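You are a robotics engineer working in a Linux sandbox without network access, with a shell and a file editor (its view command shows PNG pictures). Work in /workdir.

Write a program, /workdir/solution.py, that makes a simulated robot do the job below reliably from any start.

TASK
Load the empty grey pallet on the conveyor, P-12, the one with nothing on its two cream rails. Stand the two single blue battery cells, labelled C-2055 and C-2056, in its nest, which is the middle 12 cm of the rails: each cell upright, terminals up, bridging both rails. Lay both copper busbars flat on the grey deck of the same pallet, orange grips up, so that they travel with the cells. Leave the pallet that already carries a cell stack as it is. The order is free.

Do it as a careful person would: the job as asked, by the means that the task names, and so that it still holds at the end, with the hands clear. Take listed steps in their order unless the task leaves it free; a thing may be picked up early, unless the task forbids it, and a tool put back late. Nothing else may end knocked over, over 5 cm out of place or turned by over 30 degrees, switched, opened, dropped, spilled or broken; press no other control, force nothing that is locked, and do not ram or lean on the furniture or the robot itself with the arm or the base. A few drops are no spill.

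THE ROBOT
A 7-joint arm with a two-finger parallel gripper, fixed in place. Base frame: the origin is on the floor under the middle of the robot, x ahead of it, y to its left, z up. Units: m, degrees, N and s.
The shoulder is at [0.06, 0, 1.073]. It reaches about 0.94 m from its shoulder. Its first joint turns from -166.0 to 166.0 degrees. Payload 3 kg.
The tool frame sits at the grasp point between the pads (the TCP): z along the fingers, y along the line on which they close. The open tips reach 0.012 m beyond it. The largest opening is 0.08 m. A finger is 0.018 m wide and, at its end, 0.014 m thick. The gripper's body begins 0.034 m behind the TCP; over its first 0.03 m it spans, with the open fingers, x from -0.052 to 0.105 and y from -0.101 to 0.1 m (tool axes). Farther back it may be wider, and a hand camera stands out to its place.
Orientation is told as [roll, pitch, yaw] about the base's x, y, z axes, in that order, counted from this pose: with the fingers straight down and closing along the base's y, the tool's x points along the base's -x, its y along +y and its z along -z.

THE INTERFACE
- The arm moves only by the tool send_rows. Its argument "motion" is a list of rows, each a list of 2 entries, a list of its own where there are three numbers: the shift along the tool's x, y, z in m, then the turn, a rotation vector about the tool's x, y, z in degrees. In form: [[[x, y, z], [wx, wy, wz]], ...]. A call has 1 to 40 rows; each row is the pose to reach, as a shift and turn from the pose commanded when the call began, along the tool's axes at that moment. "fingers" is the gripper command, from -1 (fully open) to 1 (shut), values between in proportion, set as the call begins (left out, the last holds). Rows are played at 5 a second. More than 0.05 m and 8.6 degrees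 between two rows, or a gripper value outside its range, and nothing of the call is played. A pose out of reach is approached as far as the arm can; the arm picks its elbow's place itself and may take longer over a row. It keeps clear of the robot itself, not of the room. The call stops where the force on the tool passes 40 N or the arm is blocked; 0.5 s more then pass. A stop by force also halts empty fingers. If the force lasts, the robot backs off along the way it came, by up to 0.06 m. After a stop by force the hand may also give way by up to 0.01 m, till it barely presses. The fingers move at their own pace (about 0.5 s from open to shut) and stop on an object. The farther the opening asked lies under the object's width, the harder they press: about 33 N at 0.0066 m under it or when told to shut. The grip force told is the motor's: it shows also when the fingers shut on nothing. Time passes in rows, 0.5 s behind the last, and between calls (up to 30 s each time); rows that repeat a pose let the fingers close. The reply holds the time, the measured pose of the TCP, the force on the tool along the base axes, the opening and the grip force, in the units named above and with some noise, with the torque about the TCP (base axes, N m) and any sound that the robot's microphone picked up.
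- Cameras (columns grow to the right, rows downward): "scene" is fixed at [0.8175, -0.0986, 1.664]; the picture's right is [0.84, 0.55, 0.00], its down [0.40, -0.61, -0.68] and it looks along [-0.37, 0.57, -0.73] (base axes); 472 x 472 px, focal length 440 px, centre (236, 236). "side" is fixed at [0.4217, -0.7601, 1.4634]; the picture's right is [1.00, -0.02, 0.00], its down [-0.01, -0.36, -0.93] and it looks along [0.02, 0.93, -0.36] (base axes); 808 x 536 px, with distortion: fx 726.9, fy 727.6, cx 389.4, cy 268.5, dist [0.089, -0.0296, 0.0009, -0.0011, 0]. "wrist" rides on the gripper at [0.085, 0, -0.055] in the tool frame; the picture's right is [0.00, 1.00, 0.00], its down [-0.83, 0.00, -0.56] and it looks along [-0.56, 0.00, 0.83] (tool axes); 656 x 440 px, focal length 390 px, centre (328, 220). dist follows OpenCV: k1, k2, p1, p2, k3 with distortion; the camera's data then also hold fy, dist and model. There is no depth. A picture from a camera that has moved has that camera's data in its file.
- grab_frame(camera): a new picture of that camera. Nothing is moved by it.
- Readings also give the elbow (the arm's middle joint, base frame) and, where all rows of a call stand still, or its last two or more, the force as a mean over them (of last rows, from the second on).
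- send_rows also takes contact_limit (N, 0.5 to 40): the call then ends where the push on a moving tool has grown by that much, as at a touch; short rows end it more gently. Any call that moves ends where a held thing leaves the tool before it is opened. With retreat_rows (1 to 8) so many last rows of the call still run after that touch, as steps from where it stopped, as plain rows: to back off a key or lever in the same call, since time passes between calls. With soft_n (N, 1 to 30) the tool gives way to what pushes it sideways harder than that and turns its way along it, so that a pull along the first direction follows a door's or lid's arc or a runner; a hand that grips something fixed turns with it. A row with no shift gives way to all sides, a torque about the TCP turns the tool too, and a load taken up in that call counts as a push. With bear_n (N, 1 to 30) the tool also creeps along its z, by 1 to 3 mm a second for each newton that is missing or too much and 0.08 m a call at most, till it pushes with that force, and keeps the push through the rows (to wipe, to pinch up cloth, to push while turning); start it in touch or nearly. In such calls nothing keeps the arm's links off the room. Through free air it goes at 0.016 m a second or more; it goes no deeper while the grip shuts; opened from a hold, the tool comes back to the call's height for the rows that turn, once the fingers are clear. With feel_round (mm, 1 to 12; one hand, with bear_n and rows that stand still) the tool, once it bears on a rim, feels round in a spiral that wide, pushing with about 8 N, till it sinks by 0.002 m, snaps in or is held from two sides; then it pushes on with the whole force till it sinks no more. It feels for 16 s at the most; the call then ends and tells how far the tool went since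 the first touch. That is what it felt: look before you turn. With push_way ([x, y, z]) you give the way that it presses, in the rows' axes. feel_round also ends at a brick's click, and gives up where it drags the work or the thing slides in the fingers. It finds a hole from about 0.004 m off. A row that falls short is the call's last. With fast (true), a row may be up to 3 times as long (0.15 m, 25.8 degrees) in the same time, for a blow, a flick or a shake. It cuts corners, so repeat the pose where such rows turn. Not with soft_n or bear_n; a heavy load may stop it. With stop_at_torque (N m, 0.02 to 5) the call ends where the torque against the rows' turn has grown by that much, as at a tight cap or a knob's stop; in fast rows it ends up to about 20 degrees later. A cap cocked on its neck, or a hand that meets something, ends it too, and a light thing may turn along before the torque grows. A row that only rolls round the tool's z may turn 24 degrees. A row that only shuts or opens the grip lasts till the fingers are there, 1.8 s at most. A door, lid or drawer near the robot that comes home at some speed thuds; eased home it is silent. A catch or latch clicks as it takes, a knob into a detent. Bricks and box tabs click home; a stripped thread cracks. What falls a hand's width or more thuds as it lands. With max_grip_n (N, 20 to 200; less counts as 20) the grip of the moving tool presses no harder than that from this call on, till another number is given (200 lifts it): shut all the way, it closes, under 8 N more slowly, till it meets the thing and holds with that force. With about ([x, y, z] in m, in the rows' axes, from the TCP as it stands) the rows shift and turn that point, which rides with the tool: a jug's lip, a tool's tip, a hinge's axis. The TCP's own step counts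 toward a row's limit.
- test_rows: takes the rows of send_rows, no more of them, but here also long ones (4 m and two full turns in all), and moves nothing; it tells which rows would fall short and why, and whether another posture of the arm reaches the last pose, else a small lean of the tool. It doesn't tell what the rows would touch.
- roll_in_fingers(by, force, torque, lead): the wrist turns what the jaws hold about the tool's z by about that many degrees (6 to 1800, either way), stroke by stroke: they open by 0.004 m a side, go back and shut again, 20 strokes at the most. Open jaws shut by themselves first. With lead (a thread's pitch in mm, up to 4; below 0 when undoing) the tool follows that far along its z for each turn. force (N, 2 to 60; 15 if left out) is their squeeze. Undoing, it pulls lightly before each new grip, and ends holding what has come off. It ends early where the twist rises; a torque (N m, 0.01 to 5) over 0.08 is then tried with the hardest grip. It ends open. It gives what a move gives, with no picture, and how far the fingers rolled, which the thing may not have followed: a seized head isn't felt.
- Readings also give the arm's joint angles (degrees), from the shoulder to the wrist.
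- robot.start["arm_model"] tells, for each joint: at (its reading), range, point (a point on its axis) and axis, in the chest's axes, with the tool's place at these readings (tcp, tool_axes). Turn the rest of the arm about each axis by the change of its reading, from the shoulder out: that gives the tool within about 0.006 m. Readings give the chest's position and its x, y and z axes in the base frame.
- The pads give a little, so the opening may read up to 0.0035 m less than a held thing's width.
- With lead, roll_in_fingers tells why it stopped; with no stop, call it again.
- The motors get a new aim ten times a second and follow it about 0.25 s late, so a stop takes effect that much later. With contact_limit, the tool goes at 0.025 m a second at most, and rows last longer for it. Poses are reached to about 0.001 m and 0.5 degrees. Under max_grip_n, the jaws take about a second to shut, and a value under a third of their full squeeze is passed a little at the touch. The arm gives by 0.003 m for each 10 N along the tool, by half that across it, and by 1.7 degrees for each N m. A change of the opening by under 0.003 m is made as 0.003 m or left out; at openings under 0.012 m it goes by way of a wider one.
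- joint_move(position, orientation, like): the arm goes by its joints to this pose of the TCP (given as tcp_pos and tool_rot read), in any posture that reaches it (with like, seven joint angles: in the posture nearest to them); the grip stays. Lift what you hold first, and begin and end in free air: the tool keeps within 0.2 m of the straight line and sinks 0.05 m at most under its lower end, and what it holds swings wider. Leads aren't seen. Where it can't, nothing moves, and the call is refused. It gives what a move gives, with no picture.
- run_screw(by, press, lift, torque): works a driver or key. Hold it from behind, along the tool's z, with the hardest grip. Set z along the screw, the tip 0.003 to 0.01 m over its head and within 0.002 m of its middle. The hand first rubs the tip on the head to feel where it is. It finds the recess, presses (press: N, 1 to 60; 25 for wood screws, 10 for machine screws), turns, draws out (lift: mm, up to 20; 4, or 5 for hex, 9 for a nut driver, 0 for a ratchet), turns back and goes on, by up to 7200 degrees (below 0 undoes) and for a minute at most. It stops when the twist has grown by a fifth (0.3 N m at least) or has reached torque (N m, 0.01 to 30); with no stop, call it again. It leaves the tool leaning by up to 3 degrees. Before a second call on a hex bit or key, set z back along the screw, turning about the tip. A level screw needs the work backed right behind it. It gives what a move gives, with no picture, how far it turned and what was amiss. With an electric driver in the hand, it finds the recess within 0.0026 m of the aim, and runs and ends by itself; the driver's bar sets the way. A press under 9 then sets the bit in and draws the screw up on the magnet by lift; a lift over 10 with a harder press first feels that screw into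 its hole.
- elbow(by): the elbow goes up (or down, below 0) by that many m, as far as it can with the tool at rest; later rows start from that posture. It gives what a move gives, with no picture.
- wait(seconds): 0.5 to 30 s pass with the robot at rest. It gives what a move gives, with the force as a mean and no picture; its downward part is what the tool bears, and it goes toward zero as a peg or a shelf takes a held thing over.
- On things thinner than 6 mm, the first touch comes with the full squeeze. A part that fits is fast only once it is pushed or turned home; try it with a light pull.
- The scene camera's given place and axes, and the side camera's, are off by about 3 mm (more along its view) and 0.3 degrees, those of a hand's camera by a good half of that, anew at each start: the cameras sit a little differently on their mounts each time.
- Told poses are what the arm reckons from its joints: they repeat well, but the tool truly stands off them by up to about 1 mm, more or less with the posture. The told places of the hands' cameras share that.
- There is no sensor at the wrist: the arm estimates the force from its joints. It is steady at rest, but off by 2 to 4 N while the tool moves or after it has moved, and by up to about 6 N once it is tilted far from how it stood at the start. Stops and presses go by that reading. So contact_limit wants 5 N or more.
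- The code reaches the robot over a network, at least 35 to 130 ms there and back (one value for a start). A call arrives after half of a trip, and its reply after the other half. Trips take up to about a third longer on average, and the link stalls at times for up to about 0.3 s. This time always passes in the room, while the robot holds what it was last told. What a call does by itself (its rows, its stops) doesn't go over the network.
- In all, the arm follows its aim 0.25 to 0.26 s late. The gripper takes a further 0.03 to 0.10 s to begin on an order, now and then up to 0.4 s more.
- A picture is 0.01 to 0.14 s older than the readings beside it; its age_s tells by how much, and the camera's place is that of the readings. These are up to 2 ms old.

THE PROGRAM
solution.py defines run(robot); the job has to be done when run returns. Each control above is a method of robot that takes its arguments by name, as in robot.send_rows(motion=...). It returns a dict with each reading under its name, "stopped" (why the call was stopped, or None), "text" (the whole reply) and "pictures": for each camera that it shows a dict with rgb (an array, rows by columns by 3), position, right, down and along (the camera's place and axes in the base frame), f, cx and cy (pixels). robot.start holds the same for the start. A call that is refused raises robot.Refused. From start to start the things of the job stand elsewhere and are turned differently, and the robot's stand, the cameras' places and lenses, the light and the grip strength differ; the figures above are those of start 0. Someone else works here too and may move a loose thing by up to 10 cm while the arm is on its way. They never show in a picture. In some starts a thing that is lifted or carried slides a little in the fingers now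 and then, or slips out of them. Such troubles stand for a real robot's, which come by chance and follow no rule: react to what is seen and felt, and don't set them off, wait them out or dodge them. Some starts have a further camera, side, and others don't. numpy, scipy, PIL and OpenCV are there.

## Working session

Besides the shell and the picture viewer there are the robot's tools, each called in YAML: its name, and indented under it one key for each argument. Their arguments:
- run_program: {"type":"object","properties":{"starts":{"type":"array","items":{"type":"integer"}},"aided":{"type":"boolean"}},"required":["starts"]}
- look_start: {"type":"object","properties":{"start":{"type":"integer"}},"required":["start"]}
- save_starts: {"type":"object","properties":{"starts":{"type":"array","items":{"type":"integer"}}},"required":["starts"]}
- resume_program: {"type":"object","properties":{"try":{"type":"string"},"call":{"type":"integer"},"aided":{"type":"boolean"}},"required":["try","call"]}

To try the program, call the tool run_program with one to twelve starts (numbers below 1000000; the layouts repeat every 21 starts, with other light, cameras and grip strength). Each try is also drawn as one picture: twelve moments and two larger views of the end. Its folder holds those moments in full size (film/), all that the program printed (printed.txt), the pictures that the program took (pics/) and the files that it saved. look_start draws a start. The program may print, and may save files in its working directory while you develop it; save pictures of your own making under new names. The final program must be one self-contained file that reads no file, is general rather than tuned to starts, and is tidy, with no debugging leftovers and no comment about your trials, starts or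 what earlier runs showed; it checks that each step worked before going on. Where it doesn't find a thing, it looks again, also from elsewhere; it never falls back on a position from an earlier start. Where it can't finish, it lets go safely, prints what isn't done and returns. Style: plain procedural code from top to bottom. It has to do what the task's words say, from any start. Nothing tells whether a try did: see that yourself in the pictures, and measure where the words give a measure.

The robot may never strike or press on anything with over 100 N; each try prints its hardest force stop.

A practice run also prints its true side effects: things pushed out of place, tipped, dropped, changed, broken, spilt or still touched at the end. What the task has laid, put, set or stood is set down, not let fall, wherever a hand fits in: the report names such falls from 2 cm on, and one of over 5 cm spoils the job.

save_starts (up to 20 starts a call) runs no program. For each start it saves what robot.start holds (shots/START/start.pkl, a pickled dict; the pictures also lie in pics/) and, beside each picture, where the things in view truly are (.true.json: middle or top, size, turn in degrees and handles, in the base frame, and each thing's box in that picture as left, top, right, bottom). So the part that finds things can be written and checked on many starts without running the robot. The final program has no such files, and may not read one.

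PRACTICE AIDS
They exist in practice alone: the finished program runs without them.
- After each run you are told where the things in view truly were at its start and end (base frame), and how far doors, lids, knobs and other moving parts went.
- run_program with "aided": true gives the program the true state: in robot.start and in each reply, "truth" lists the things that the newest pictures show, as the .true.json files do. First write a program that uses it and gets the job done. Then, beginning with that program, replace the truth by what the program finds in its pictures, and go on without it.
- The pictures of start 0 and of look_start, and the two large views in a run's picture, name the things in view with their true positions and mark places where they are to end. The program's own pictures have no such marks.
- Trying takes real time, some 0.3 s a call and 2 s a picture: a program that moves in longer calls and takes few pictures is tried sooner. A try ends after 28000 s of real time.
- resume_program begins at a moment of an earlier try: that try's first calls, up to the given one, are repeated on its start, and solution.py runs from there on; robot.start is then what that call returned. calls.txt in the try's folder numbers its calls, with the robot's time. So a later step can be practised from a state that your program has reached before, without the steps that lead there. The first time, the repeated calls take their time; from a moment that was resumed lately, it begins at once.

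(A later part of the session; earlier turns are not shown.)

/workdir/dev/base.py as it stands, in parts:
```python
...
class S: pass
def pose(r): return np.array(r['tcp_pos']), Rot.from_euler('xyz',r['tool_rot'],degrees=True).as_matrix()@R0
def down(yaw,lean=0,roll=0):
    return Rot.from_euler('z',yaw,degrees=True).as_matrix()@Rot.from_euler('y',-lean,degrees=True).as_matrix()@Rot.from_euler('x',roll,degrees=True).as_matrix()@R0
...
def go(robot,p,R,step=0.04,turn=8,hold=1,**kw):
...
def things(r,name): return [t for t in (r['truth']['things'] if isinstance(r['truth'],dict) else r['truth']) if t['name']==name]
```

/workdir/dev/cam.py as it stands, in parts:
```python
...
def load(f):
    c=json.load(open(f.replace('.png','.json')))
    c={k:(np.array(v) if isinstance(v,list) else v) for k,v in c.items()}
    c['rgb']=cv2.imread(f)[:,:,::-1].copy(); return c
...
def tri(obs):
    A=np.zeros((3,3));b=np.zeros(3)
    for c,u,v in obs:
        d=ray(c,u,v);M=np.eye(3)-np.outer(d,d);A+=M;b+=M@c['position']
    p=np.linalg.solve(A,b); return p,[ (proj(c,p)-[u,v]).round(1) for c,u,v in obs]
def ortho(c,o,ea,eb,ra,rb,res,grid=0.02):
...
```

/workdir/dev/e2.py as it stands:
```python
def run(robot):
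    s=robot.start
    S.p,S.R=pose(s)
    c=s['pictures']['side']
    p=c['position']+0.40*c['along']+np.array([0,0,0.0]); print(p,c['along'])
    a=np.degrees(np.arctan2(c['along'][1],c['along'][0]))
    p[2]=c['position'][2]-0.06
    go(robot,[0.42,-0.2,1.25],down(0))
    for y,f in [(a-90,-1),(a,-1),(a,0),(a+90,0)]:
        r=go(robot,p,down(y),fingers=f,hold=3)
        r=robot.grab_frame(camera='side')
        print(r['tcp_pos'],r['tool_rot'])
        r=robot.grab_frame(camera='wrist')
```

run_program:
  starts: [19]

```text
start 19: the program crashed; ended at 5 s after 3 calls; force stops 0; side effects: none; picture: runs/004_start19/film.png
truly, at the start (base frame, m): copper busbar middle [0.663, -0.403, 0.858], turned 99.0 degrees; workpiece pallet middle [0.707, 0.278, 0.916], turned 0.0 degrees; copper busbar middle [0.75, -0.341, 0.858], turned 75.0 degrees; battery cell middle [0.672, -0.16, 0.9], turned 0.0 degrees; pallet P-12 nest top [0.707, 0.287, 0.951], turned 0.0 degrees; battery cell middle [0.713, -0.236, 0.9], turned 165.0 degrees
truly, at the end (base frame, m): copper busbar middle [0.663, -0.403, 0.858], turned 99.0 degrees; workpiece pallet middle [0.707, 0.278, 0.916], turned 0.0 degrees; copper busbar middle [0.75, -0.341, 0.858], turned 75.0 degrees; battery cell middle [0.672, -0.16, 0.9], turned 0.0 degrees; pallet P-12 nest top [0.707, 0.287, 0.951], turned 0.0 degrees; battery cell middle [0.713, -0.236, 0.9], turned 165.0 degrees
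[ 0.32622 -0.45484  1.1656 ] [ 0.6033  0.7144 -0.3545]
go [ 0.42 -0.2   1.25] err [-0.5 -0.5  0. ] [0. 0. 0.] None [5.9, -29.7, -26.1, 118.3, -12.6, 88.9, -16.9] F [1.1, -0.4, 0.4] T [-0.04, -0.07, 0.01] 0.0801 0.0 []
go [ 0.3262 -0.4548  1.2474] err [-0.3 -0.2  0.3] [0.14 0.01 0.08] None [-7.3, -8.8, -48.1, 99.0, -6.4, 87.0, -14.5] F [0.4, 0.0, 0.1] T [0.06, -0.09, -0.15] 0.0801 0.1 []
Traceback (most recent call last):
  File "solution.py", line 34, in run
    print(r['tcp_pos'],r['tool_rot'])
          ~^^^^^^^^^^^
KeyError: 'tcp_pos'
```

```bash
cd /workdir; sed -i "s/        r=robot.grab_frame(camera='side')/        q=robot.grab_frame(camera='side')/" dev/e2.py; cat dev/base.py dev/e2.py > solution.py
```

```text
(no output)
```

run_program:
  starts: [19]
  aided: true

```text
start 19: the program ran to its end; ended at 14 s after 13 calls; force stops 0; side effects: none; picture: runs/005_start19/film.png
truly, at the start (base frame, m): copper busbar middle [0.663, -0.403, 0.858], turned 99.0 degrees; workpiece pallet middle [0.707, 0.278, 0.916], turned 0.0 degrees; copper busbar middle [0.75, -0.341, 0.858], turned 75.0 degrees; battery cell middle [0.672, -0.16, 0.9], turned 0.0 degrees; pallet P-12 nest top [0.707, 0.287, 0.951], turned 0.0 degrees; battery cell middle [0.713, -0.236, 0.9], turned 165.0 degrees
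truly, at the end (base frame, m): copper busbar middle [0.663, -0.403, 0.858], turned 99.0 degrees; workpiece pallet middle [0.707, 0.278, 0.916], turned 0.0 degrees; copper busbar middle [0.75, -0.341, 0.858], turned 75.0 degrees; battery cell middle [0.672, -0.16, 0.9], turned 0.0 degrees; pallet P-12 nest top [0.707, 0.287, 0.951], turned 0.0 degrees; battery cell middle [0.713, -0.236, 0.9], turned 165.0 degrees
[ 0.32622 -0.45484  1.1656 ] [ 0.6033  0.7144 -0.3545]
go [ 0.42 -0.2   1.25] err [-0.3 -0.5  0. ] [0.  0.1 0. ] None [5.9, -29.7, -26.1, 118.3, -12.6, 88.9, -16.9] F [1.3, -0.3, -0.3] T [-0.06, 0.0, -0.02] 0.0801 0.0 []
go [ 0.3262 -0.4548  1.2474] err [-0.6 -0.2  0.5] [ 0.08 -0.06  0.08] None [-7.3, -8.8, -48.1, 99.0, -6.4, 87.0, -14.6] F [0.5, 0.2, 0.1] T [0.09, -0.09, -0.17] 0.0801 0.1 []
[0.3256, -0.455, 1.2479] [0.1, 0.0, -40.1]
go [ 0.3262 -0.4548  1.2474] err [ 0.5  0.3 -0.1] [ 0.05  0.22 -0.12] None [4.7, -11.4, -57.8, 98.9, -9.8, 87.5, -101.8] F [0.7, -1.1, 1.0] T [0.19, -0.06, 0.27] 0.0801 0.1 []
[0.3267, -0.4545, 1.2473] [0.2, 0.1, 49.7]
go [ 0.3262 -0.4548  1.2474] err [ 0.5  0.3 -0.1] [ 0.05  0.22 -0.12] None [4.7, -11.4, -57.8, 98.9, -9.8, 87.5, -101.8] F [0.7, -1.1, 1.0] T [0.19, -0.06, 0.27] 0.0399 0.1 []
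[0.3267, -0.4545, 1.2473] [0.2, 0.1, 49.7]
go [ 0.3262 -0.4548  1.2474] err [ 0.3 -0.2 -0.4] [ 0.    0.   -0.02] None [21.5, -20.6, -68.1, 98.6, -19.1, 89.4, -184.8] F [1.7, 0.1, -0.3] T [0.13, -0.04, -0.1] 0.0399 0.1 []
[0.3265, -0.455, 1.247] [0.0, 0.0, 139.8]
```

```bash
cd /workdir; ls runs/005_start19/pics | grep png; python3 -c "
import sys,glob;sys.path.insert(0,'dev')
from cam import *
from base import *
fs=sorted(glob.glob('runs/005_start19/pics/*side.png'))[1:]
p=np.array([0.3262,-0.4548,1.2474])
o=[]
for f,y,ax,sg in zip(fs,[-40.2,49.8,49.8,139.8],[0,1,1,0],[1,1,1,1]):
    R=down(y)
    o.append(ortho(load(f),p,R[:,ax],R[:,2],(-.13,.13),(-.13,.03),.0003,0.01))
cv2.imwrite('pics/a.png',np.vstack([np.hstack([o[0],o[3]]),np.hstack(o[1:3])]))
"
```

```text
000_scene.png
000_side.png
000_wrist.png
004_side.png
005_wrist.png
007_side.png
008_wrist.png
011_side.png
012_wrist.png
014_side.png
015_wrist.png
```

View /workdir/pics/a.png

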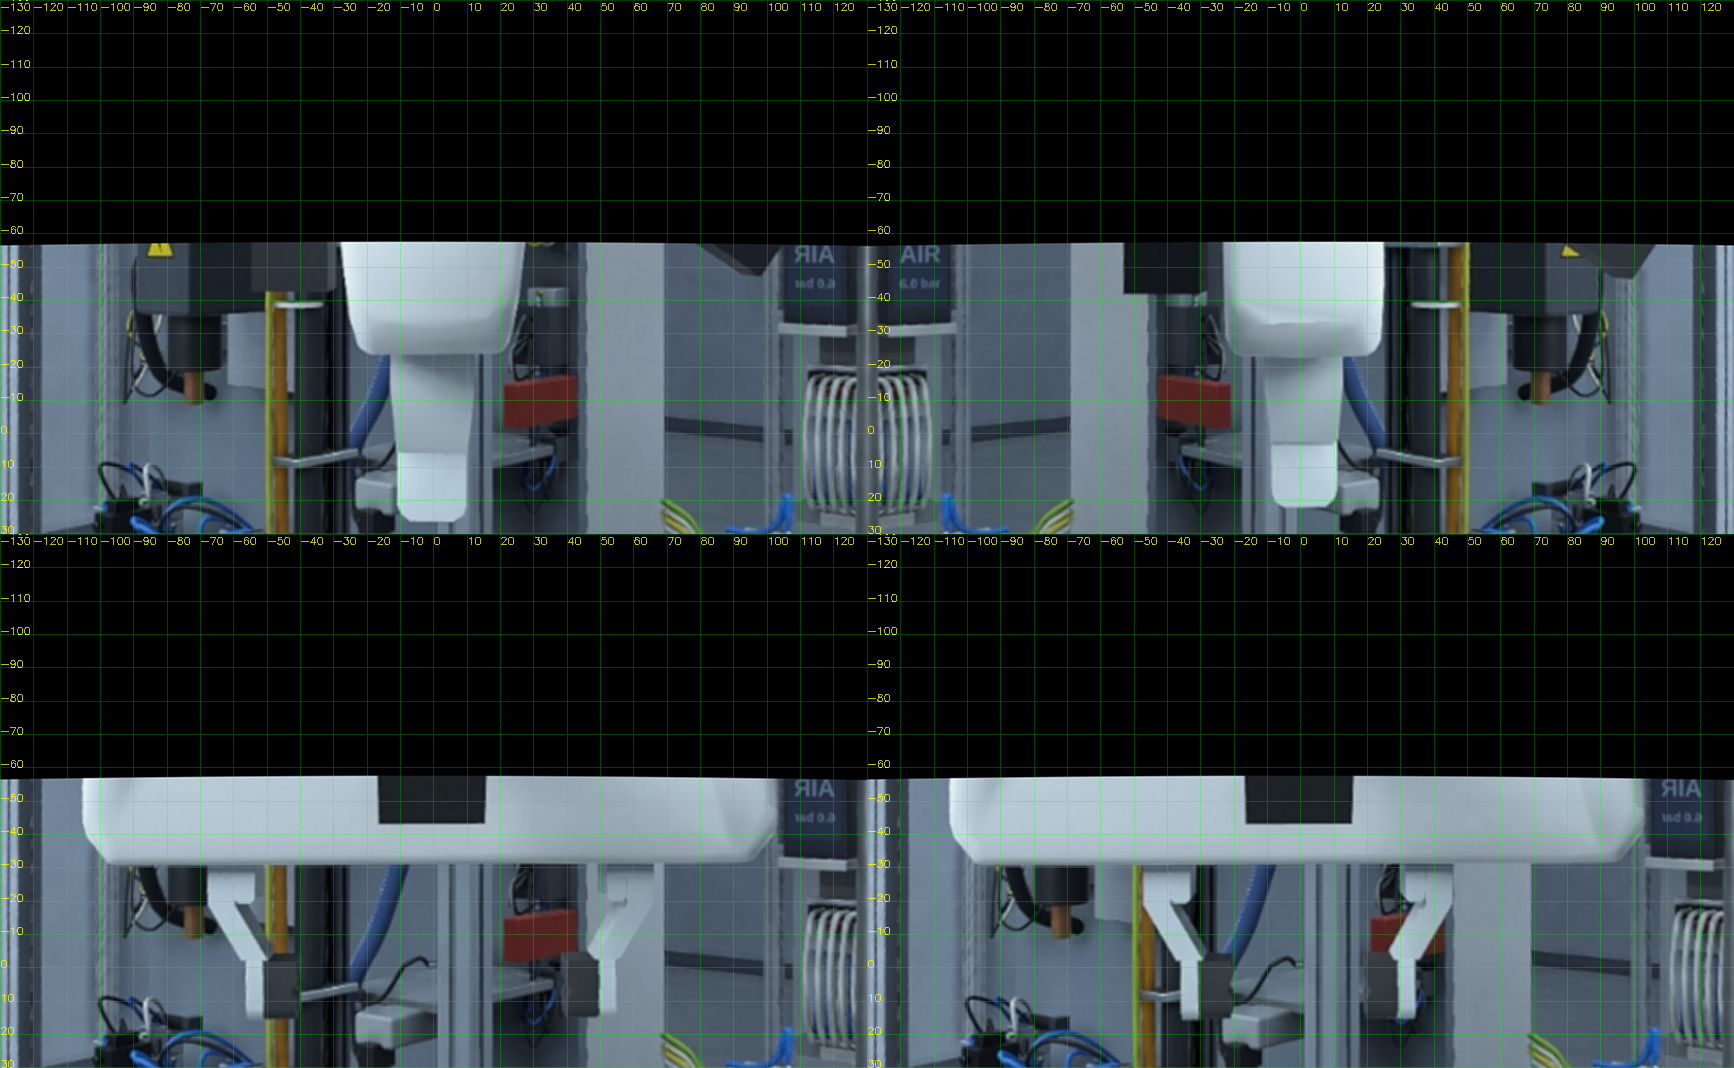

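```bash
cd /workdir; python3 -c "
import sys,glob;sys.path.insert(0,'dev')
from cam import *
d='runs/003_start19/pics/'
c=load(d+'021_wrist.png')
def ax(y): y=np.radians(y); return [np.cos(y),np.sin(y),0],[np.sin(y),-np.cos(y),0]
a=ortho(c,[.672,-.16,.9475],*ax(0),(-.09,.09),(-.03,.03),.0002,.01)
b=ortho(c,[.713,-.236,.9475],*ax(165),(-.09,.09),(-.03,.03),.0002,.01)
e=ortho(c,[.663,-.403,.865],*ax(99),(-.09,.09),(-.03,.03),.0002,.01)
f=ortho(c,[.663,-.403,.854],*ax(99),(-.09,.09),(-.03,.03),.0002,.01)
g=ortho(load(d+'014_wrist.png'),[.707-.0855,.287,.951],[0,1,0],[0,0,1],(-.09,.09),(-.06,.03),.0002,.01)
h=ortho(load(d+'012_wrist.png'),[.707,.287-.19,.951],[-1,0,0],[0,0,1],(-.09,.09),(-.06,.03),.0002,.01)
cv2.imwrite('pics/a.png',np.vstack([np.hstack([a,b]),np.hstack([e,f]),np.hstack([g,h])]))
"
```

```text
(no output)
```

View /workdir/pics/a.png

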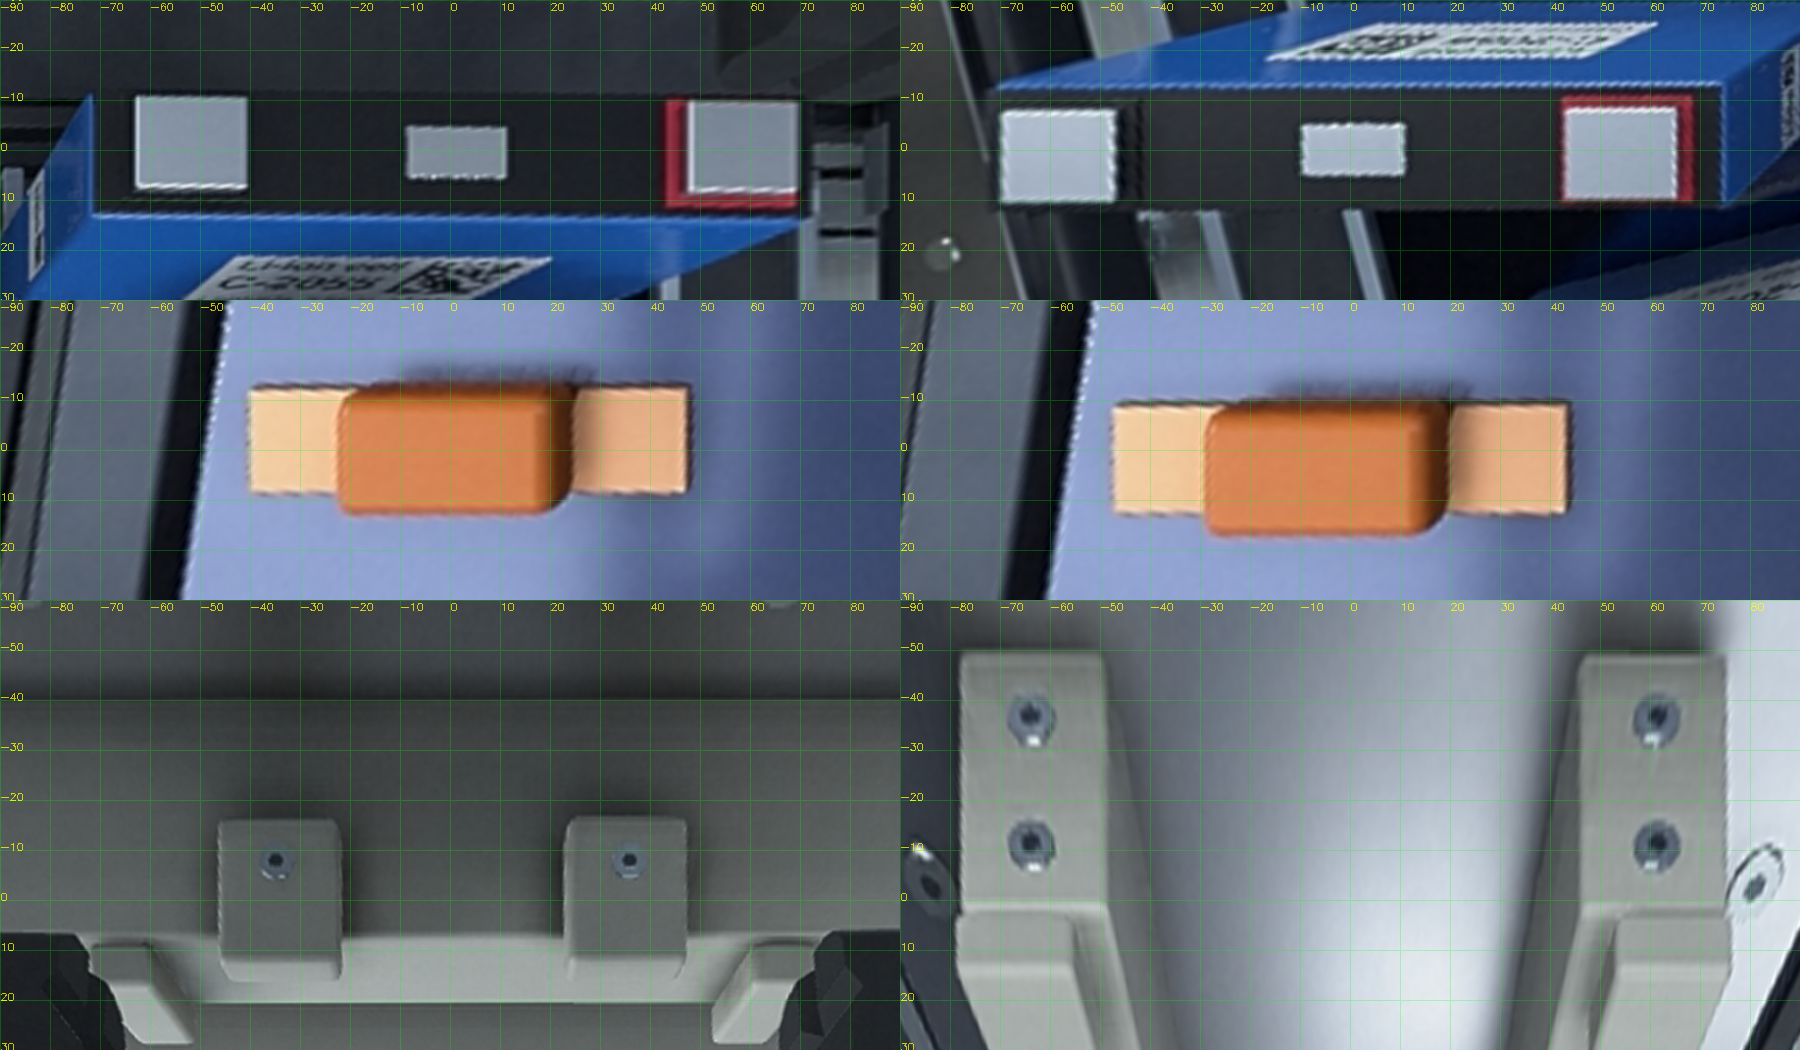

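```bash
cd /workdir; cat > dev/truth.py <<'E'
import json,glob,numpy as np
def truth(i):
    T={}
    for f in glob.glob(f'/workdir/shots/{i}/pics/*.true.json'):
        for t in json.load(open(f))['things']:
            T[(t['name'],tuple(t.get('centre',t.get('top'))))]=t
    g=lambda n:[T[k] for k in sorted(T) if k[0]==n]
    return g('pallet P-12 nest')[0],g('battery cell'),g('copper busbar')
E
python3 -c "
import sys;sys.path.insert(0,'dev')
from truth import *
for i in range(21):
    n,C,B=truth(i); y=np.radians(n['yaw']);M=np.array([[np.cos(y),np.sin(y)],[-np.sin(y),np.cos(y)]])
    s='%2d r%.0f '%(i,1000*np.hypot(n['top'][0]-.06,n['top'][1]))
    for t in C+B:
        c=np.array(t['centre']);q=M@(c[:2]-n['top'][:2])*1000;az=np.degrees(np.arctan2(c[1],c[0]-.06))
        s+='| %4.0f %4.0f y%3.0f r%3.0f o%3.0f t%d '%(*q,(t['yaw']-n['yaw']+90)%180-90,1000*np.hypot(c[0]-.06,c[1]),(t['yaw']-az+90)%180-90,t['tilt'])
    print(s)
"
python3 -c "
import sys,glob;sys.path.insert(0,'dev')
from cam import *
d='runs/003_start19/pics/'
a=ortho(load(d+'019_wrist.png'),[.707,.287,.853],[0,1,0],[1,0,0],(-.88,-.28),(-.24,.26),.0007,.05)
b=ortho(load(d+'023_scene.png'),[.707,.287,.853],[0,1,0],[1,0,0],(-.88,-.28),(-.24,.26),.0007,.05)
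cv2.imwrite('pics/a.png',np.hstack([a,b]))
"
```

```text
 0 r765 |  -38 -488 y  9 r636 o 19 t1 |    8 -556 y -2 r695 o 13 t1 |  -83 -686 y-14 r657 o 14 t2 |   76 -663 y 50 r793 o 71 t3 
 1 r736 |   15 -524 y -7 r768 o 15 t1 |   19 -455 y 12 r748 o 29 t1 |  -75 -625 y-49 r733 o-17 t2 |   15 -724 y -6 r863 o 28 t0 
 2 r742 |  -62 -447 y  0 r614 o 11 t1 |   32 -531 y 21 r725 o 37 t1 | -100 -699 y-73 r675 o-40 t0 |   54 -689 y 25 r803 o 52 t2 
 3 r809 |  -23 -448 y-15 r696 o -9 t0 |  -87 -531 y 17 r646 o 31 t1 |   60 -614 y 23 r810 o 40 t2 |   18 -733 y 44 r814 o 70 t1 
 4 r774 |  -44 -544 y-17 r685 o  1 t1 |   36 -464 y  2 r744 o 12 t1 |  -67 -671 y-20 r713 o  8 t1 |   -5 -612 y 10 r745 o 32 t0 
 5 r721 |  -23 -489 y-89 r674 o-71 t0 |   27 -494 y-85 r724 o-68 t0 |  -79 -655 y 24 r695 o 57 t2 |   42 -715 y 50 r830 o 82 t1 
 6 r754 |  -34 -447 y  0 r682 o 14 t1 |  -26 -526 y 23 r712 o 43 t0 |  -53 -732 y 46 r783 o 81 t1 |   39 -642 y-80 r817 o-54 t0 
 7 r787 |   13 -485 y-37 r743 o-25 t0 |   -7 -570 y  0 r747 o 19 t0 |  -95 -633 y-26 r689 o  0 t2 |   64 -710 y-45 r866 o-19 t2 
 8 r742 |  -40 -433 y  9 r634 o 18 t1 |  -87 -532 y 42 r612 o 61 t2 |  -85 -703 y 16 r690 o 49 t2 |   74 -569 y 87 r776 o-75 t6 
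 9 r592 |   27 -474 y 29 r660 o 55 t1 |   -5 -565 y -1 r679 o 34 t0 |  -35 -728 y 62 r762 o-72 t1 |   42 -733 y-82 r821 o-40 t1 
10 r742 |  -64 -474 y 74 r618 o 88 t5 |   35 -550 y-65 r734 o-48 t0 |  -88 -642 y-19 r656 o  9 t2 |   23 -668 y  0 r766 o 26 t0 
11 r742 |    1 -496 y-10 r686 o  4 t0 |   -2 -575 y -2 r707 o 18 t0 |  -79 -696 y-89 r691 o-57 t0 |   34 -662 y-58 r774 o-33 t0 
12 r592 |  -49 -477 y -6 r595 o 24 t1 |   11 -556 y-18 r688 o 15 t1 |  -49 -661 y 53 r705 o-84 t0 |   58 -709 y-57 r817 o-17 t2 
13 r736 |  -20 -480 y 14 r719 o 34 t0 |   43 -537 y  0 r798 o 22 t1 |  -74 -718 y 46 r787 o 84 t2 |   -4 -632 y 11 r798 o 41 t0 
14 r787 |  -30 -448 y  0 r694 o 10 t1 |   57 -571 y 84 r808 o-79 t5 |  -16 -577 y-72 r741 o-52 t0 |  -36 -672 y-27 r760 o -0 t0 
15 r656 |   25 -450 y-31 r676 o-12 t1 |   39 -627 y-25 r765 o  6 t1 |  -88 -696 y 79 r703 o-60 t4 |   47 -733 y-47 r832 o-10 t1 
16 r708 |   29 -591 y  5 r741 o 29 t1 |   73 -482 y-70 r746 o-55 t3 |  -62 -710 y 33 r722 o 69 t1 |   84 -727 y-47 r853 o-16 t0 
17 r787 |   45 -437 y  2 r767 o 10 t1 |   47 -639 y-90 r821 o-68 t0 |  -81 -618 y-85 r696 o-61 t0 |   -5 -588 y 74 r755 o-86 t0 
18 r656 |   -7 -467 y  0 r652 o 21 t0 |  -61 -542 y  5 r635 o 34 t1 |  -35 -725 y-10 r762 o 31 t0 |   47 -665 y 86 r792 o-61 t0 
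19 r708 |  -35 -447 y  0 r633 o 15 t1 |    6 -523 y-15 r694 o  5 t1 |  -44 -690 y-81 r725 o-47 t0 |   43 -628 y 75 r770 o-79 t0 
20 r754 |  -96 -544 y-56 r654 o-33 t2 |   54 -469 y 51 r773 o 65 t1 |  -76 -676 y 64 r733 o-84 t2 |   12 -631 y 77 r788 o-77 t0 
```

View /workdir/pics/a.png

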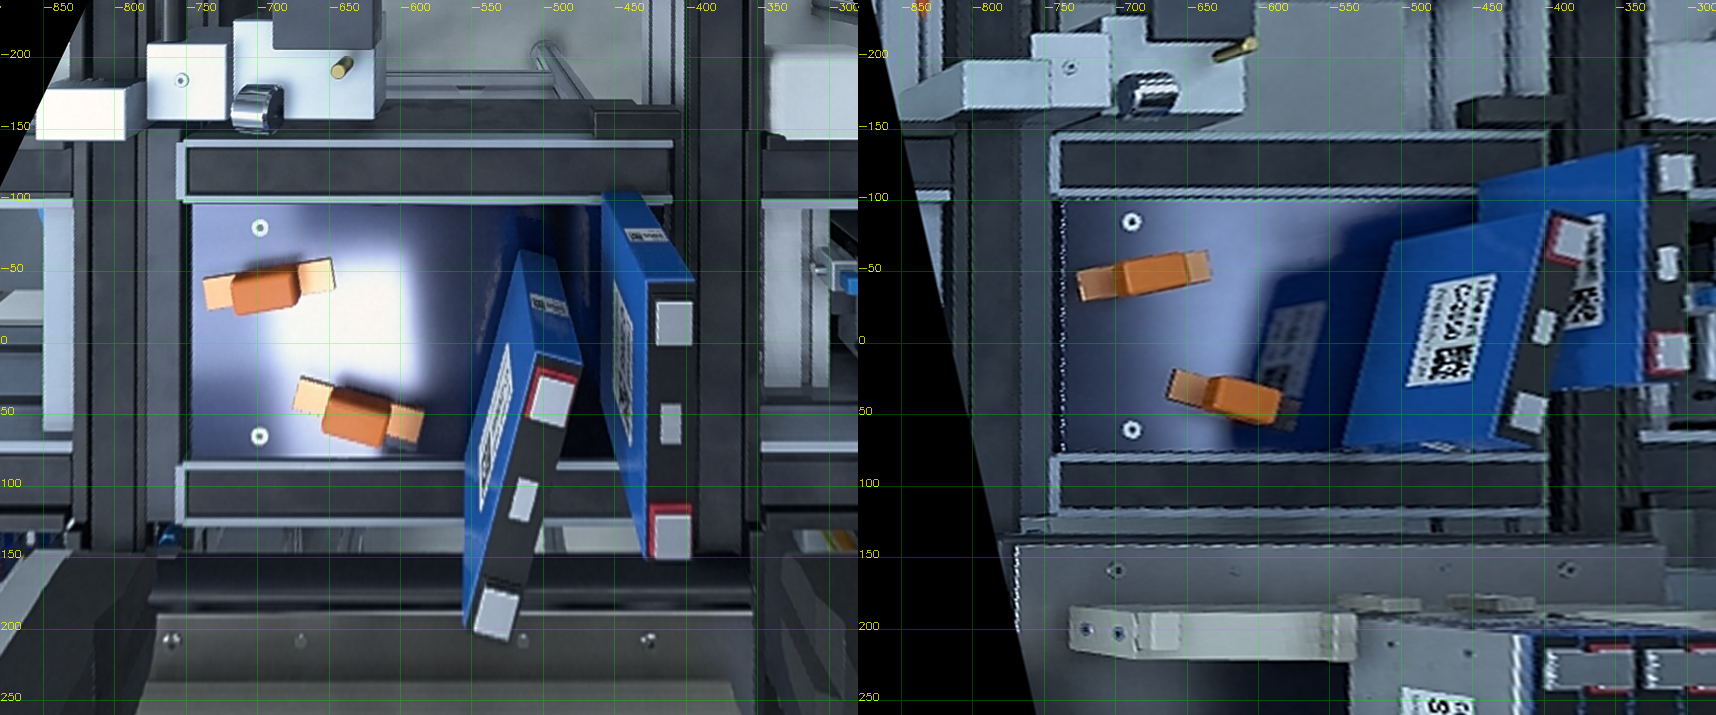

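```bash
cd /workdir; python3 -c "
import sys,glob;sys.path.insert(0,'dev')
from cam import *
d='runs/003_start19/pics/'
L=lambda n:load(d+'%03d_wrist.png'%n)
o=np.array([.707,.287,0])
def t(name,*obs):
    p,e=tri([(L(n),u,v) for n,u,v in obs]);print(name,((p-o)*1000).round(),e)
t('roller',(19,165,112),(21,128,55))
t('pin',(19,224,82),(21,201,10))
t('screw',(19,101,92),(21,47,27))
t('platescrew',(19,186,192),(21,151,167))
t('brass knob tip',(2,104,64),(17,443,63))
t('darkblock corner',(2,103,143),(17,412,144),(4,70,101))
t('lamp',(2,404,340),(4,424,377),(12,202,416))
t('deck screw',(2,170,175),(4,144,143),(7,265,158),(12,452,222))
t('white block corner',(2,536,314),(4,570,337))
t('white block corner2',(2,597,175),(4,617,140))
t('loaded tab screw',(19,278,399),)if 0 else 0
"
cat > dev/e3.py <<'E'
SH=np.array([0.06,0,1.073])
def stretch(p,R):
    z=R[:,2]; d=p-0.207*z-SH; a=d@z
    return np.hypot(a,np.sqrt(d@d-a*a)-0.088)
def near(y,az,per=180): return (y-az+per/2)%per-per/2+az
def tr(robot,tag):
    r=robot.wait(seconds=0.5); q=robot.grab_frame(camera='wrist'); p,R=pose(r)
    out=[]
    for t in q['truth']:
        if t['name'] in('battery cell','copper busbar') and np.linalg.norm(np.array(t['centre'])-p)<0.07:
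            out.append(((R.T@(np.array(t['centre'])-p)*1000).round(1),t['yaw'],t['tilt'],t['foot_top_z']))
    print('  ##',tag,out,r['contact_force'],r['ft_torque'],r['opening'],r['finger_force'])
    return q
def fing(w): return float(np.clip(1-w/0.04,-1,1))
def run(robot):
    s=robot.start
    S.p,S.R=pose(s)
    n=things(s,'pallet P-12 nest')[0]; c=np.array(n['top']); yaw=n['yaw']
    ex=np.array([np.cos(np.radians(yaw)),np.sin(np.radians(yaw)),0]); ey=np.array([-ex[1],ex[0],0]); ez=np.array([0,0,1.])
    todo=[('battery cell',0.034),('battery cell',-0.034),('copper busbar',-0.02),('copper busbar',0.014)]
    for name,slot in todo:
      for attempt in range(2):
        go(robot,c-0.18*ex-0.57*ey+0.2*ez,down(yaw),fingers=-1)
        q=robot.grab_frame(camera='wrist')
        L=[t for t in things(q,name) if (np.array(t['centre'])-c)@ey<-0.3]
        if not L: break
        t=min(L,key=lambda t:np.linalg.norm(np.array(t['centre'])-SH))
        g=np.array(t['centre']); az=np.degrees(np.arctan2(g[1],g[0]-.06))
        if name=='battery cell':
            if t['tilt']>20: break
            R=down(near(t['yaw'],az),12); g=g+ez*(0.0475-0.016); w=0.038
            P=c+slot*ey+ez*(0.095-0.016); Q=down(yaw,12); H=1.07
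        else:
            R=down(near(t['yaw']+90,az)); g=g+ez*0.0095; w=0.06
            P=c-0.16*ey+slot*ex+ez*(-0.05+0.0165); Q=down(yaw); H=1.0
        print('=====',name,t,stretch(g,R),stretch(P,Q))
        if stretch(g,R)>0.715: break
        go(robot,g+0.06*ez,R,fingers=fing(w)); tr(robot,'pre')
        go(robot,g,R,step=0.01); tr(robot,'at')
        go(robot,g,R,fingers=1,hold=3); tr(robot,'shut')
        r=go(robot,g+0.02*ez,R,step=0.01); tr(robot,'lift1')
        if not r['stopped']: r=go(robot,[g[0],g[1],H],R,step=0.02); tr(robot,'lift2')
        if not r['stopped']: r=go(robot,(c-0.3*ey)*[1,1,0]+H*ez,Q,step=0.03); tr(robot,'mid')
        if not r['stopped']: r=go(robot,[P[0],P[1],H],Q,step=0.03); tr(robot,'over')
        if not r['stopped']: r=go(robot,P+0.015*ez,Q,step=0.01); tr(robot,'low')
        if r['stopped']:
            go(robot,S.p+0.05*ez,S.R,fingers=-1); continue
        r=go(robot,P-0.012*ez,Q,step=0.0015,contact_limit=6); tr(robot,'touch')
        go(robot,S.p,S.R,fingers=fing(w),hold=2); tr(robot,'open')
        go(robot,[S.p[0],S.p[1],1.075],S.R,step=0.015); tr(robot,'up')
        go(robot,c-0.15*ex+0.18*ez,down(yaw)); tr(robot,'look')
        break
E
cat dev/base.py dev/e3.py > solution.py
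```

```text
roller [-168. -698.  859.] [array([ 0.9, -0.2]), array([-1.1,  0.1])]
pin [-196. -637.  867.] [array([ 1.3, -0.2]), array([-1.6,  0.1])]
screw [-187. -749.  862.] [array([-0.,  0.]), array([ 0.1, -0.1])]
platescrew [ -81. -699.  853.] [array([ 0.3, -0.1]), array([-0.3,  0. ])]
brass knob tip [-205. -198.  892.] [array([-0.1, -0.8]), array([-0. ,  0.8])]
darkblock corner [-133. -218.  901.] [array([-0.1,  0.1]), array([ 0.2, -0.3]), array([0.1, 0.3])]
lamp [143. 103. 913.] [array([-0.1, -0.3]), array([0.1, 0.4]), array([0.1, 0. ])]
deck screw [ -99. -160.  902.] [array([0.6, 0.3]), array([ 0.5, -0.2]), array([-0.9,  0.6]), array([ 0.7, -0.3])]
white block corner [108. 268. 896.] [array([-6.6, -2.3]), array([8.8, 2.1])]
white block corner2 [-103.  261.  905.] [array([-10. ,  -1.7]), array([12.2, -0. ])]
```

run_program:
  starts: [19]
  aided: true

```text
start 19: the program ran to its end; ended at 168 s after 152 calls; force stops 0; side effects: none; picture: runs/006_start19/film.png
truly, at the start (base frame, m): copper busbar middle [0.663, -0.403, 0.858], turned 99.0 degrees; workpiece pallet middle [0.707, 0.278, 0.916], turned 0.0 degrees; copper busbar middle [0.75, -0.341, 0.858], turned 75.0 degrees; battery cell middle [0.672, -0.16, 0.9], turned 0.0 degrees; pallet P-12 nest top [0.707, 0.287, 0.951], turned 0.0 degrees; battery cell middle [0.713, -0.236, 0.9], turned 165.0 degrees
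truly, at the end (base frame, m): copper busbar middle [0.687, 0.127, 0.906], turned 90.0 degrees; workpiece pallet middle [0.707, 0.278, 0.916], turned 0.0 degrees; copper busbar middle [0.722, 0.127, 0.906], turned 90.0 degrees; battery cell middle [0.708, 0.321, 0.998], turned 0.0 degrees; pallet P-12 nest top [0.707, 0.287, 0.951], turned 0.0 degrees; battery cell middle [0.708, 0.253, 0.998], turned 180.0 degrees
, -0.2] 0.0433 25.6
go [0.721 0.127 1.   ] err [ 0.5 -0.1 -0.5] [0.1 0.  0. ] None [139.5, -49.4, -110.0, 91.0, -47.8, 74.2, 36.9] F [1.6, -1.0, 0.3] T [0.08, -0.15, -0.13] 0.0433 24.7 []
  ## over [(array([-0.4,  0.5, 10.7]), 90.0, 0, [0.982, 0.996])] [1.5, -0.8, 0.2] [0.05, -0.16, -0.12] 0.0433 24.8
go [0.721  0.127  0.9325] err [ 0.  -0.2 -0.1] [ 0.1 -0.1  0. ] None [140.8, -53.5, -114.1, 93.9, -52.1, 68.3, 39.1] F [1.8, -0.6, 0.9] T [-0.03, 0.06, -0.21] 0.0433 25.2 []
  ## low [(array([33.9,  0.3, 26.3]), 90.0, 0, [0.899, 0.913]), (array([-1.1,  0.3, 10.4]), 90.0, 0, [0.915, 0.929])] [1.6, -0.4, 1.0] [-0.05, 0.03, -0.2] 0.0433 25.0
go [0.721  0.127  0.9055] err [ 0.4 -0.2 12.4] [-0.1 -0.3 -0.1] stopped in row 14: the force on the tool changed by as much as was asked; the commanded pose now lies on the row's line, as far along as the tool got [141.2, -54.4, -115.2, 94.3, -53.3, 66.9, 39.8] F [0.0, 0.7, 1.1] T [-0.16, -0.36, 0.03] 0.0433 24.6 []
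t: 157.5
tcp_pos: [0.7214, 0.1268, 0.9179]
tool_rot: [-0.1, -0.3, -0.1]
contact_force: [0.0, 0.7, 1.1]
ft_torque: [-0.16, -0.36, 0.03]
opening: 0.0433
finger_force: 24.6
joint angles: [141.2, -54.4, -115.2, 94.3, -53.3, 66.9, 39.8]
elbow: [0.3231, -0.1159, 1.2282]
joints allow a turn about the tool's z of: [90.0, -250.0]
chest position: [-0.0001, 0.0002, 1.073]
chest axes: [[1.0, 0.0, 0.0], [0.0, 1.0, 0.0], [0.0, 0.0, 1.0]]
stopped in row 14: the force on the tool changed by as much as was asked; the commanded pose now lies on the row's line, as far along as the tool got
  ## touch [(array([34.4,  0.2, 11.7]), 90.0, 0, [0.899, 0.913]), (array([-0.6,  0.2, 10.9]), 90.0, 0, [0.9, 0.914])] [0.2, 0.0, 1.2] [-0.1, -0.34, 0.01] 0.0433 25.1
go [0.7214 0.1268 0.9179] err [-0.1  0.   0. ] [0. 0. 0.] None [141.2, -54.5, -115.2, 94.3, -53.3, 66.9, 39.8] F [0.0, 0.3, 0.6] T [-0.11, -0.32, 0.02] 0.0604 0.1 []
  ## open [(array([34.4,  0.2, 11.7]), 90.0, 0, [0.899, 0.913]), (array([-0.6,  0.2, 11.9]), 90.0, 0, [0.899, 0.913])] [-0.1, 0.3, 0.7] [-0.1, -0.32, 0.01] 0.0604 0.1
go [0.7214 0.1268 1.075 ] err [ 0.2 -0.4 -0.5] [ 0.1 -0.  -0.1] None [139.4, -46.0, -106.0, 85.2, -44.4, 81.8, 34.9] F [1.2, 0.2, -0.6] T [0.09, -0.04, -0.01] 0.0604 0.0 []
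  ## up [] [1.3, 0.2, -0.7] [0.09, -0.03, -0.02] 0.0604 0.2
go [0.557 0.287 1.131] err [ 0.  -0.2  0.3] [ 0.   0.2 -0.2] None [132.5, -32.4, -87.2, 104.5, -32.9, 79.5, 53.0] F [1.0, 0.3, 0.5] T [0.09, -0.08, -0.02] 0.0604 0.1 []
  ## look [] [0.5, 0.8, 0.7] [0.04, -0.17, 0.0] 0.0604 0.2
```

```bash
cd /workdir; grep -E '^(=====|  ##)' runs/006_start19/printed.txt | sed 's/array//g' | cut -c1-190 | head -38; grep -E '^go' runs/006_start19/printed.txt | sed -E 's/.*(None|got) (\[[^]]*\]).*/\2/' | awk 'NR%4==0' | tr '\n' ' '
```

```text
===== battery cell {'name': 'battery cell', 'centre': [0.672, -0.16, 0.9], 'size': [0.148, 0.026, 0.095], 'yaw': 0.0, 'tilt': 1, 'foot_top_z': [0.851, 0.948]} 0.506672736356445 0.61440788302
  ## pre [] [0.1, -0.2, 0.3] [0.25, -0.14, 0.13] 0.0377 0.0
  ## at [(([ 6.6, -0.4, 30.6]), 0.0, 1, [0.851, 0.948])] [1.1, -1.5, 0.3] [0.3, -0.06, 0.28] 0.0377 0.0
  ## shut [(([ 6.4,  0. , 30.6]), 0.0, 1, [0.851, 0.948])] [1.5, -1.3, 0.6] [0.27, -0.15, 0.29] 0.0265 24.6
  ## lift1 [(([ 6.4,  0. , 31.4]), 0.0, 1, [0.871, 0.968])] [1.4, 0.2, -8.4] [0.14, -0.21, 0.07] 0.0265 25.3
  ## lift2 [(([ 6.2, -0.4, 30.9]), 0.0, 1, [0.989, 1.086])] [1.0, -0.1, -7.3] [0.26, -0.09, -0.15] 0.0265 25.0
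  ## mid [(([ 6.2,  0.1, 31. ]), 0.0, 1, [0.989, 1.086])] [1.0, 0.2, -7.7] [0.13, -0.11, -0.17] 0.0265 25.0
  ## over [(([ 6.2,  0.2, 30.9]), 0.0, 1, [0.989, 1.086])] [0.1, -0.8, -8.2] [0.11, -0.15, -0.01] 0.0265 25.0
  ## low [(([ 6.4, -0.3, 31. ]), 0.0, 1, [0.964, 1.061])] [0.7, -0.7, -7.4] [0.17, -0.18, 0.07] 0.0265 24.7
  ## touch [(([ 6.6,  0.2, 31.2]), 0.0, 1, [0.951, 1.047])] [0.5, -0.3, -5.7] [-0.04, -0.45, 0.03] 0.0265 24.9
  ## open [(([ 5.8,  0.2, 32.4]), 0.0, 0, [0.951, 1.046])] [0.9, -0.4, 0.9] [0.07, -0.32, -0.1] 0.0384 0.1
  ## up [] [-0.1, -0.7, 0.2] [0.16, -0.2, -0.1] 0.0384 0.1
  ## look [] [1.5, -0.3, 0.3] [-0.03, 0.15, -0.05] 0.0384 0.2
===== battery cell {'name': 'battery cell', 'centre': [0.713, -0.236, 0.9], 'size': [0.148, 0.026, 0.095], 'yaw': 165.0, 'tilt': 1, 'foot_top_z': [0.851, 0.948]} 0.5669873688297774 0.5860558
  ## pre [] [1.2, -0.6, 0.3] [0.05, -0.1, -0.13] 0.0382 0.1
  ## at [(([ 4.9,  0. , 30.7]), 165.0, 1, [0.851, 0.948])] [0.5, 0.4, 0.4] [0.17, -0.22, -0.13] 0.0382 0.0
  ## shut [(([ 5.2, -0.1, 31.8]), 165.0, 1, [0.851, 0.948])] [-0.8, 1.3, 2.2] [0.35, 0.01, -0.18] 0.0265 24.7
  ## lift1 [(([ 5.9,  0. , 31.9]), 165.0, 1, [0.871, 0.968])] [0.7, -0.8, -6.9] [0.13, -0.07, -0.09] 0.0265 24.9
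  ## lift2 [(([ 5.8,  0.4, 31. ]), 165.0, 1, [0.989, 1.086])] [1.2, -0.5, -8.3] [0.11, -0.2, 0.05] 0.0265 25.5
  ## mid [(([ 5. ,  0.5, 31.2]), -180.0, 1, [0.99, 1.086])] [0.4, -1.4, -7.4] [0.11, -0.15, 0.05] 0.0265 25.3
  ## over [(([ 5.7,  0. , 31.3]), 180.0, 1, [0.99, 1.086])] [1.0, -0.5, -8.3] [0.11, -0.14, 0.11] 0.0265 24.7
  ## low [(([ 5.9,  0.3, 31.5]), 180.0, 1, [0.965, 1.061])] [1.5, -0.2, -7.1] [0.04, -0.04, 0.24] 0.0265 24.6
  ## touch [(([ 5.6, -0.2, 31.9]), 180.0, 0, [0.951, 1.046])] [-0.2, -0.8, -5.2] [0.09, -0.07, 0.0] 0.0265 25.0
  ## open [(([ 6.2, -0.5, 31.9]), 180.0, 0, [0.951, 1.046])] [0.9, 0.4, 0.0] [0.09, -0.19, -0.13] 0.0384 0.0
  ## up [] [0.1, -0.8, -0.1] [0.24, -0.22, -0.13] 0.0384 0.1
  ## look [] [0.7, -0.9, 0.5] [0.12, -0.03, 0.01] 0.0384 0.1
===== copper busbar {'name': 'copper busbar', 'centre': [0.663, -0.403, 0.858], 'size': [0.09, 0.025, 0.014], 'yaw': 99.0, 'tilt': 0, 'foot_top_z': [0.851, 0.865]} 0.6372727491774534 0.55413
  ## pre [(([ 0. , -0.6, 69.3]), 99.0, 0, [0.851, 0.865])] [1.6, -0.4, -0.6] [0.01, -0.15, -0.01] 0.06 0.0
  ## at [(([-0. ,  0.5,  9.4]), 99.0, 0, [0.851, 0.865])] [1.9, -0.5, 1.0] [0.23, -0.09, 0.19] 0.06 0.0
  ## shut [(([-0. ,  0.5,  9.2]), 99.0, 0, [0.851, 0.865])] [1.9, -0.5, 1.0] [0.22, -0.08, 0.19] 0.0433 25.0
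  ## lift1 [(([0.4, 0.2, 8.9]), 99.0, 0, [0.872, 0.886])] [1.4, 0.0, -0.2] [0.05, -0.01, 0.06] 0.0433 24.8
  ## lift2 [(([0.1, 0.3, 9. ]), 99.0, 0, [0.984, 0.998])] [0.5, -0.2, -0.2] [0.2, -0.15, -0.01] 0.0433 24.6
  ## mid [(([ 0.3, -0.1,  9.7]), 90.0, 0, [0.984, 0.998])] [2.2, 0.8, 0.1] [0.18, 0.09, -0.08] 0.0433 25.1
  ## over [(([-0.1,  0.3,  8.9]), 90.0, 0, [0.983, 0.998])] [1.0, -0.6, -0.4] [0.14, -0.07, -0.03] 0.0433 24.9
  ## low [(([0.5, 0.4, 8.8]), 90.0, 0, [0.916, 0.931])] [0.7, 0.7, 0.4] [-0.03, -0.07, 0.1] 0.0433 24.9
  ## touch [(([ 0.1, -0.2,  9.2]), 90.0, 0, [0.899, 0.913])] [2.1, -0.6, 0.0] [0.16, -0.04, 0.16] 0.0433 24.6
  ## open [(([ 0.1, -0.3,  9.2]), 90.0, 0, [0.899, 0.913])] [2.0, -0.3, -0.1] [0.11, -0.05, 0.16] 0.0604 0.1
  ## up [] [0.8, -0.7, -0.5] [-0.09, -0.05, -0.17] 0.0604 0.1
[6.5, 21.2, -22.0, 117.1, 20.0, 32.8, -29.3] [37.3, 25.9, -12.2, 86.5, 0.0, 57.3, 26.8] [37.1, 25.6, -11.8, 86.2, -0.4, 57.8, 27.1] [10.7, 33.8, -34.3, 102.2, 29.7, 40.1, -23.2] [30.8, 13.3, -34.3, 107.6, 10.6, 50.0, -8.0] [47.2, 24.7, -28.8, 97.5, 9.5, 49.8, 16.4] [-1.7, 49.9, -45.5, 79.7, 37.1, 65.7, -61.1] [-1.1, 45.9, -48.5, 75.7, 34.6, 73.1, -59.5] [54.1, 36.7, -48.3, 105.0, 33.8, 53.5, -9.5] [64.1, -37.6, -76.7, 107.9, -36.7, 83.7, -4.6] [123.8, -67.4, -124.0, 61.8, -52.9, 74.1, 8.1] [140.8, -53.5, -114.1, 93.9, -52.1, 68.3, 39.1] [132.5, -32.4, -87.2, 104.5, -32.9, 79.5, 53.0] 
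```

View /workdir/runs/006_start19/film.png

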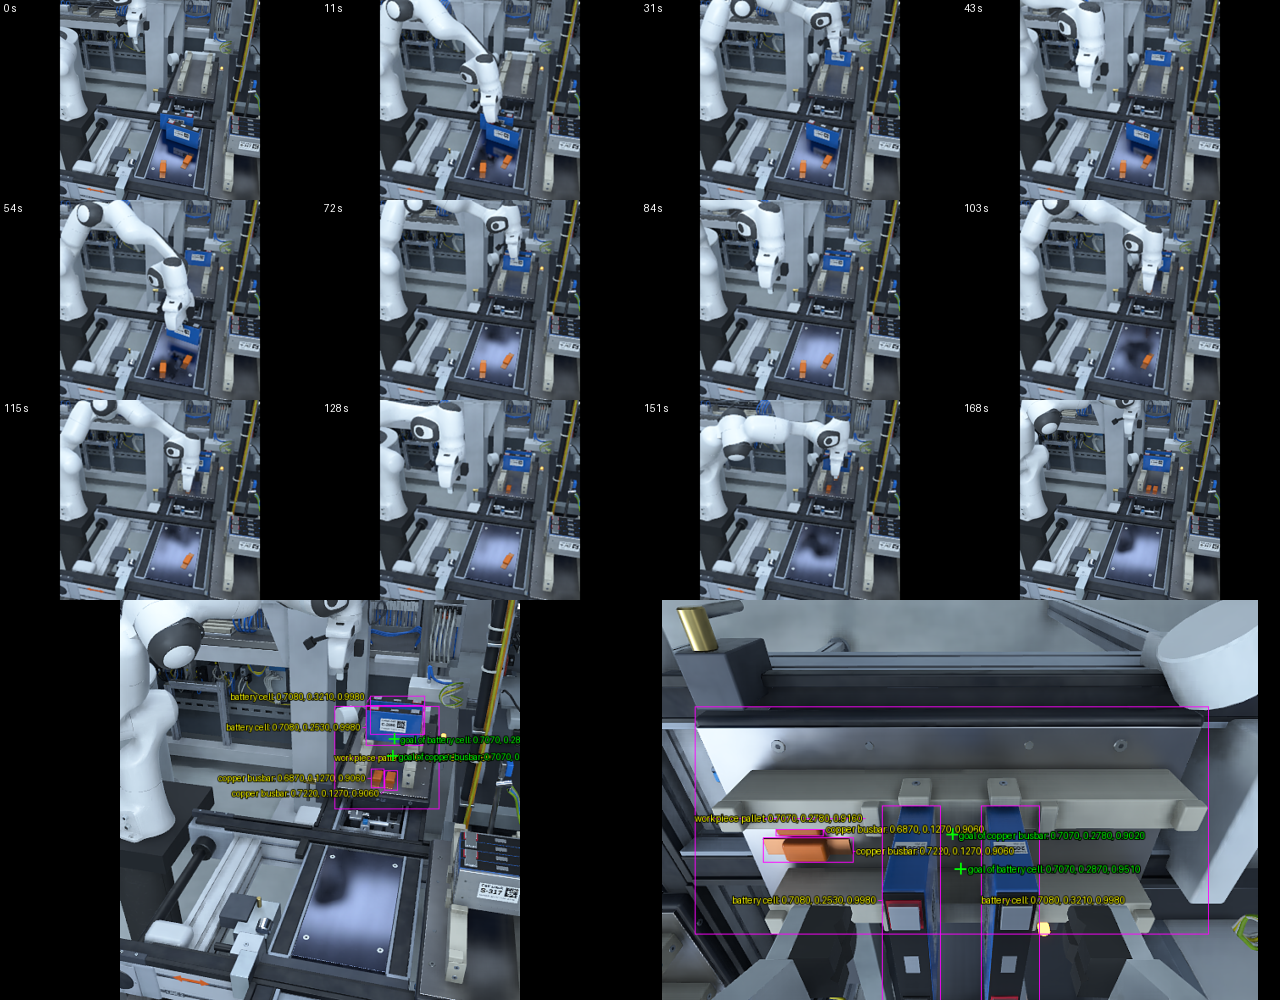

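```bash
cd /workdir; cat >> dev/base.py <<'E'
_log=open('log.txt','w')
_print=print
def print(*a): _print(*a,file=_log,flush=True)
E
python3 - <<'E'
s=open('/workdir/dev/e3.py').read()
s=s.replace("        q=robot.grab_frame(camera='wrist')\n        L=","        r=robot.elbow(by=0.2); print('elbow',r['joint angles'],r['stopped']); q=robot.grab_frame(camera='wrist')\n        L=")
s=s.replace("    print('  ##',tag,out,","    print('  @@',tag,[(t['name'][:3],t['centre'],t['yaw'],t['tilt']) for t in q['truth'] if t['name'] in('battery cell','copper busbar')],r['t'])\n    print('  ##',tag,out,")
s=s.replace("c-0.16*ey+slot*ex+ez*(-0.05+0.0165)","c-0.155*ey+slot*ex+ez*(-0.052+0.0165)")
open('/workdir/dev/e3.py','w').write(s)
E
cat dev/base.py dev/e3.py > solution.py
```

```text
(no output)
```

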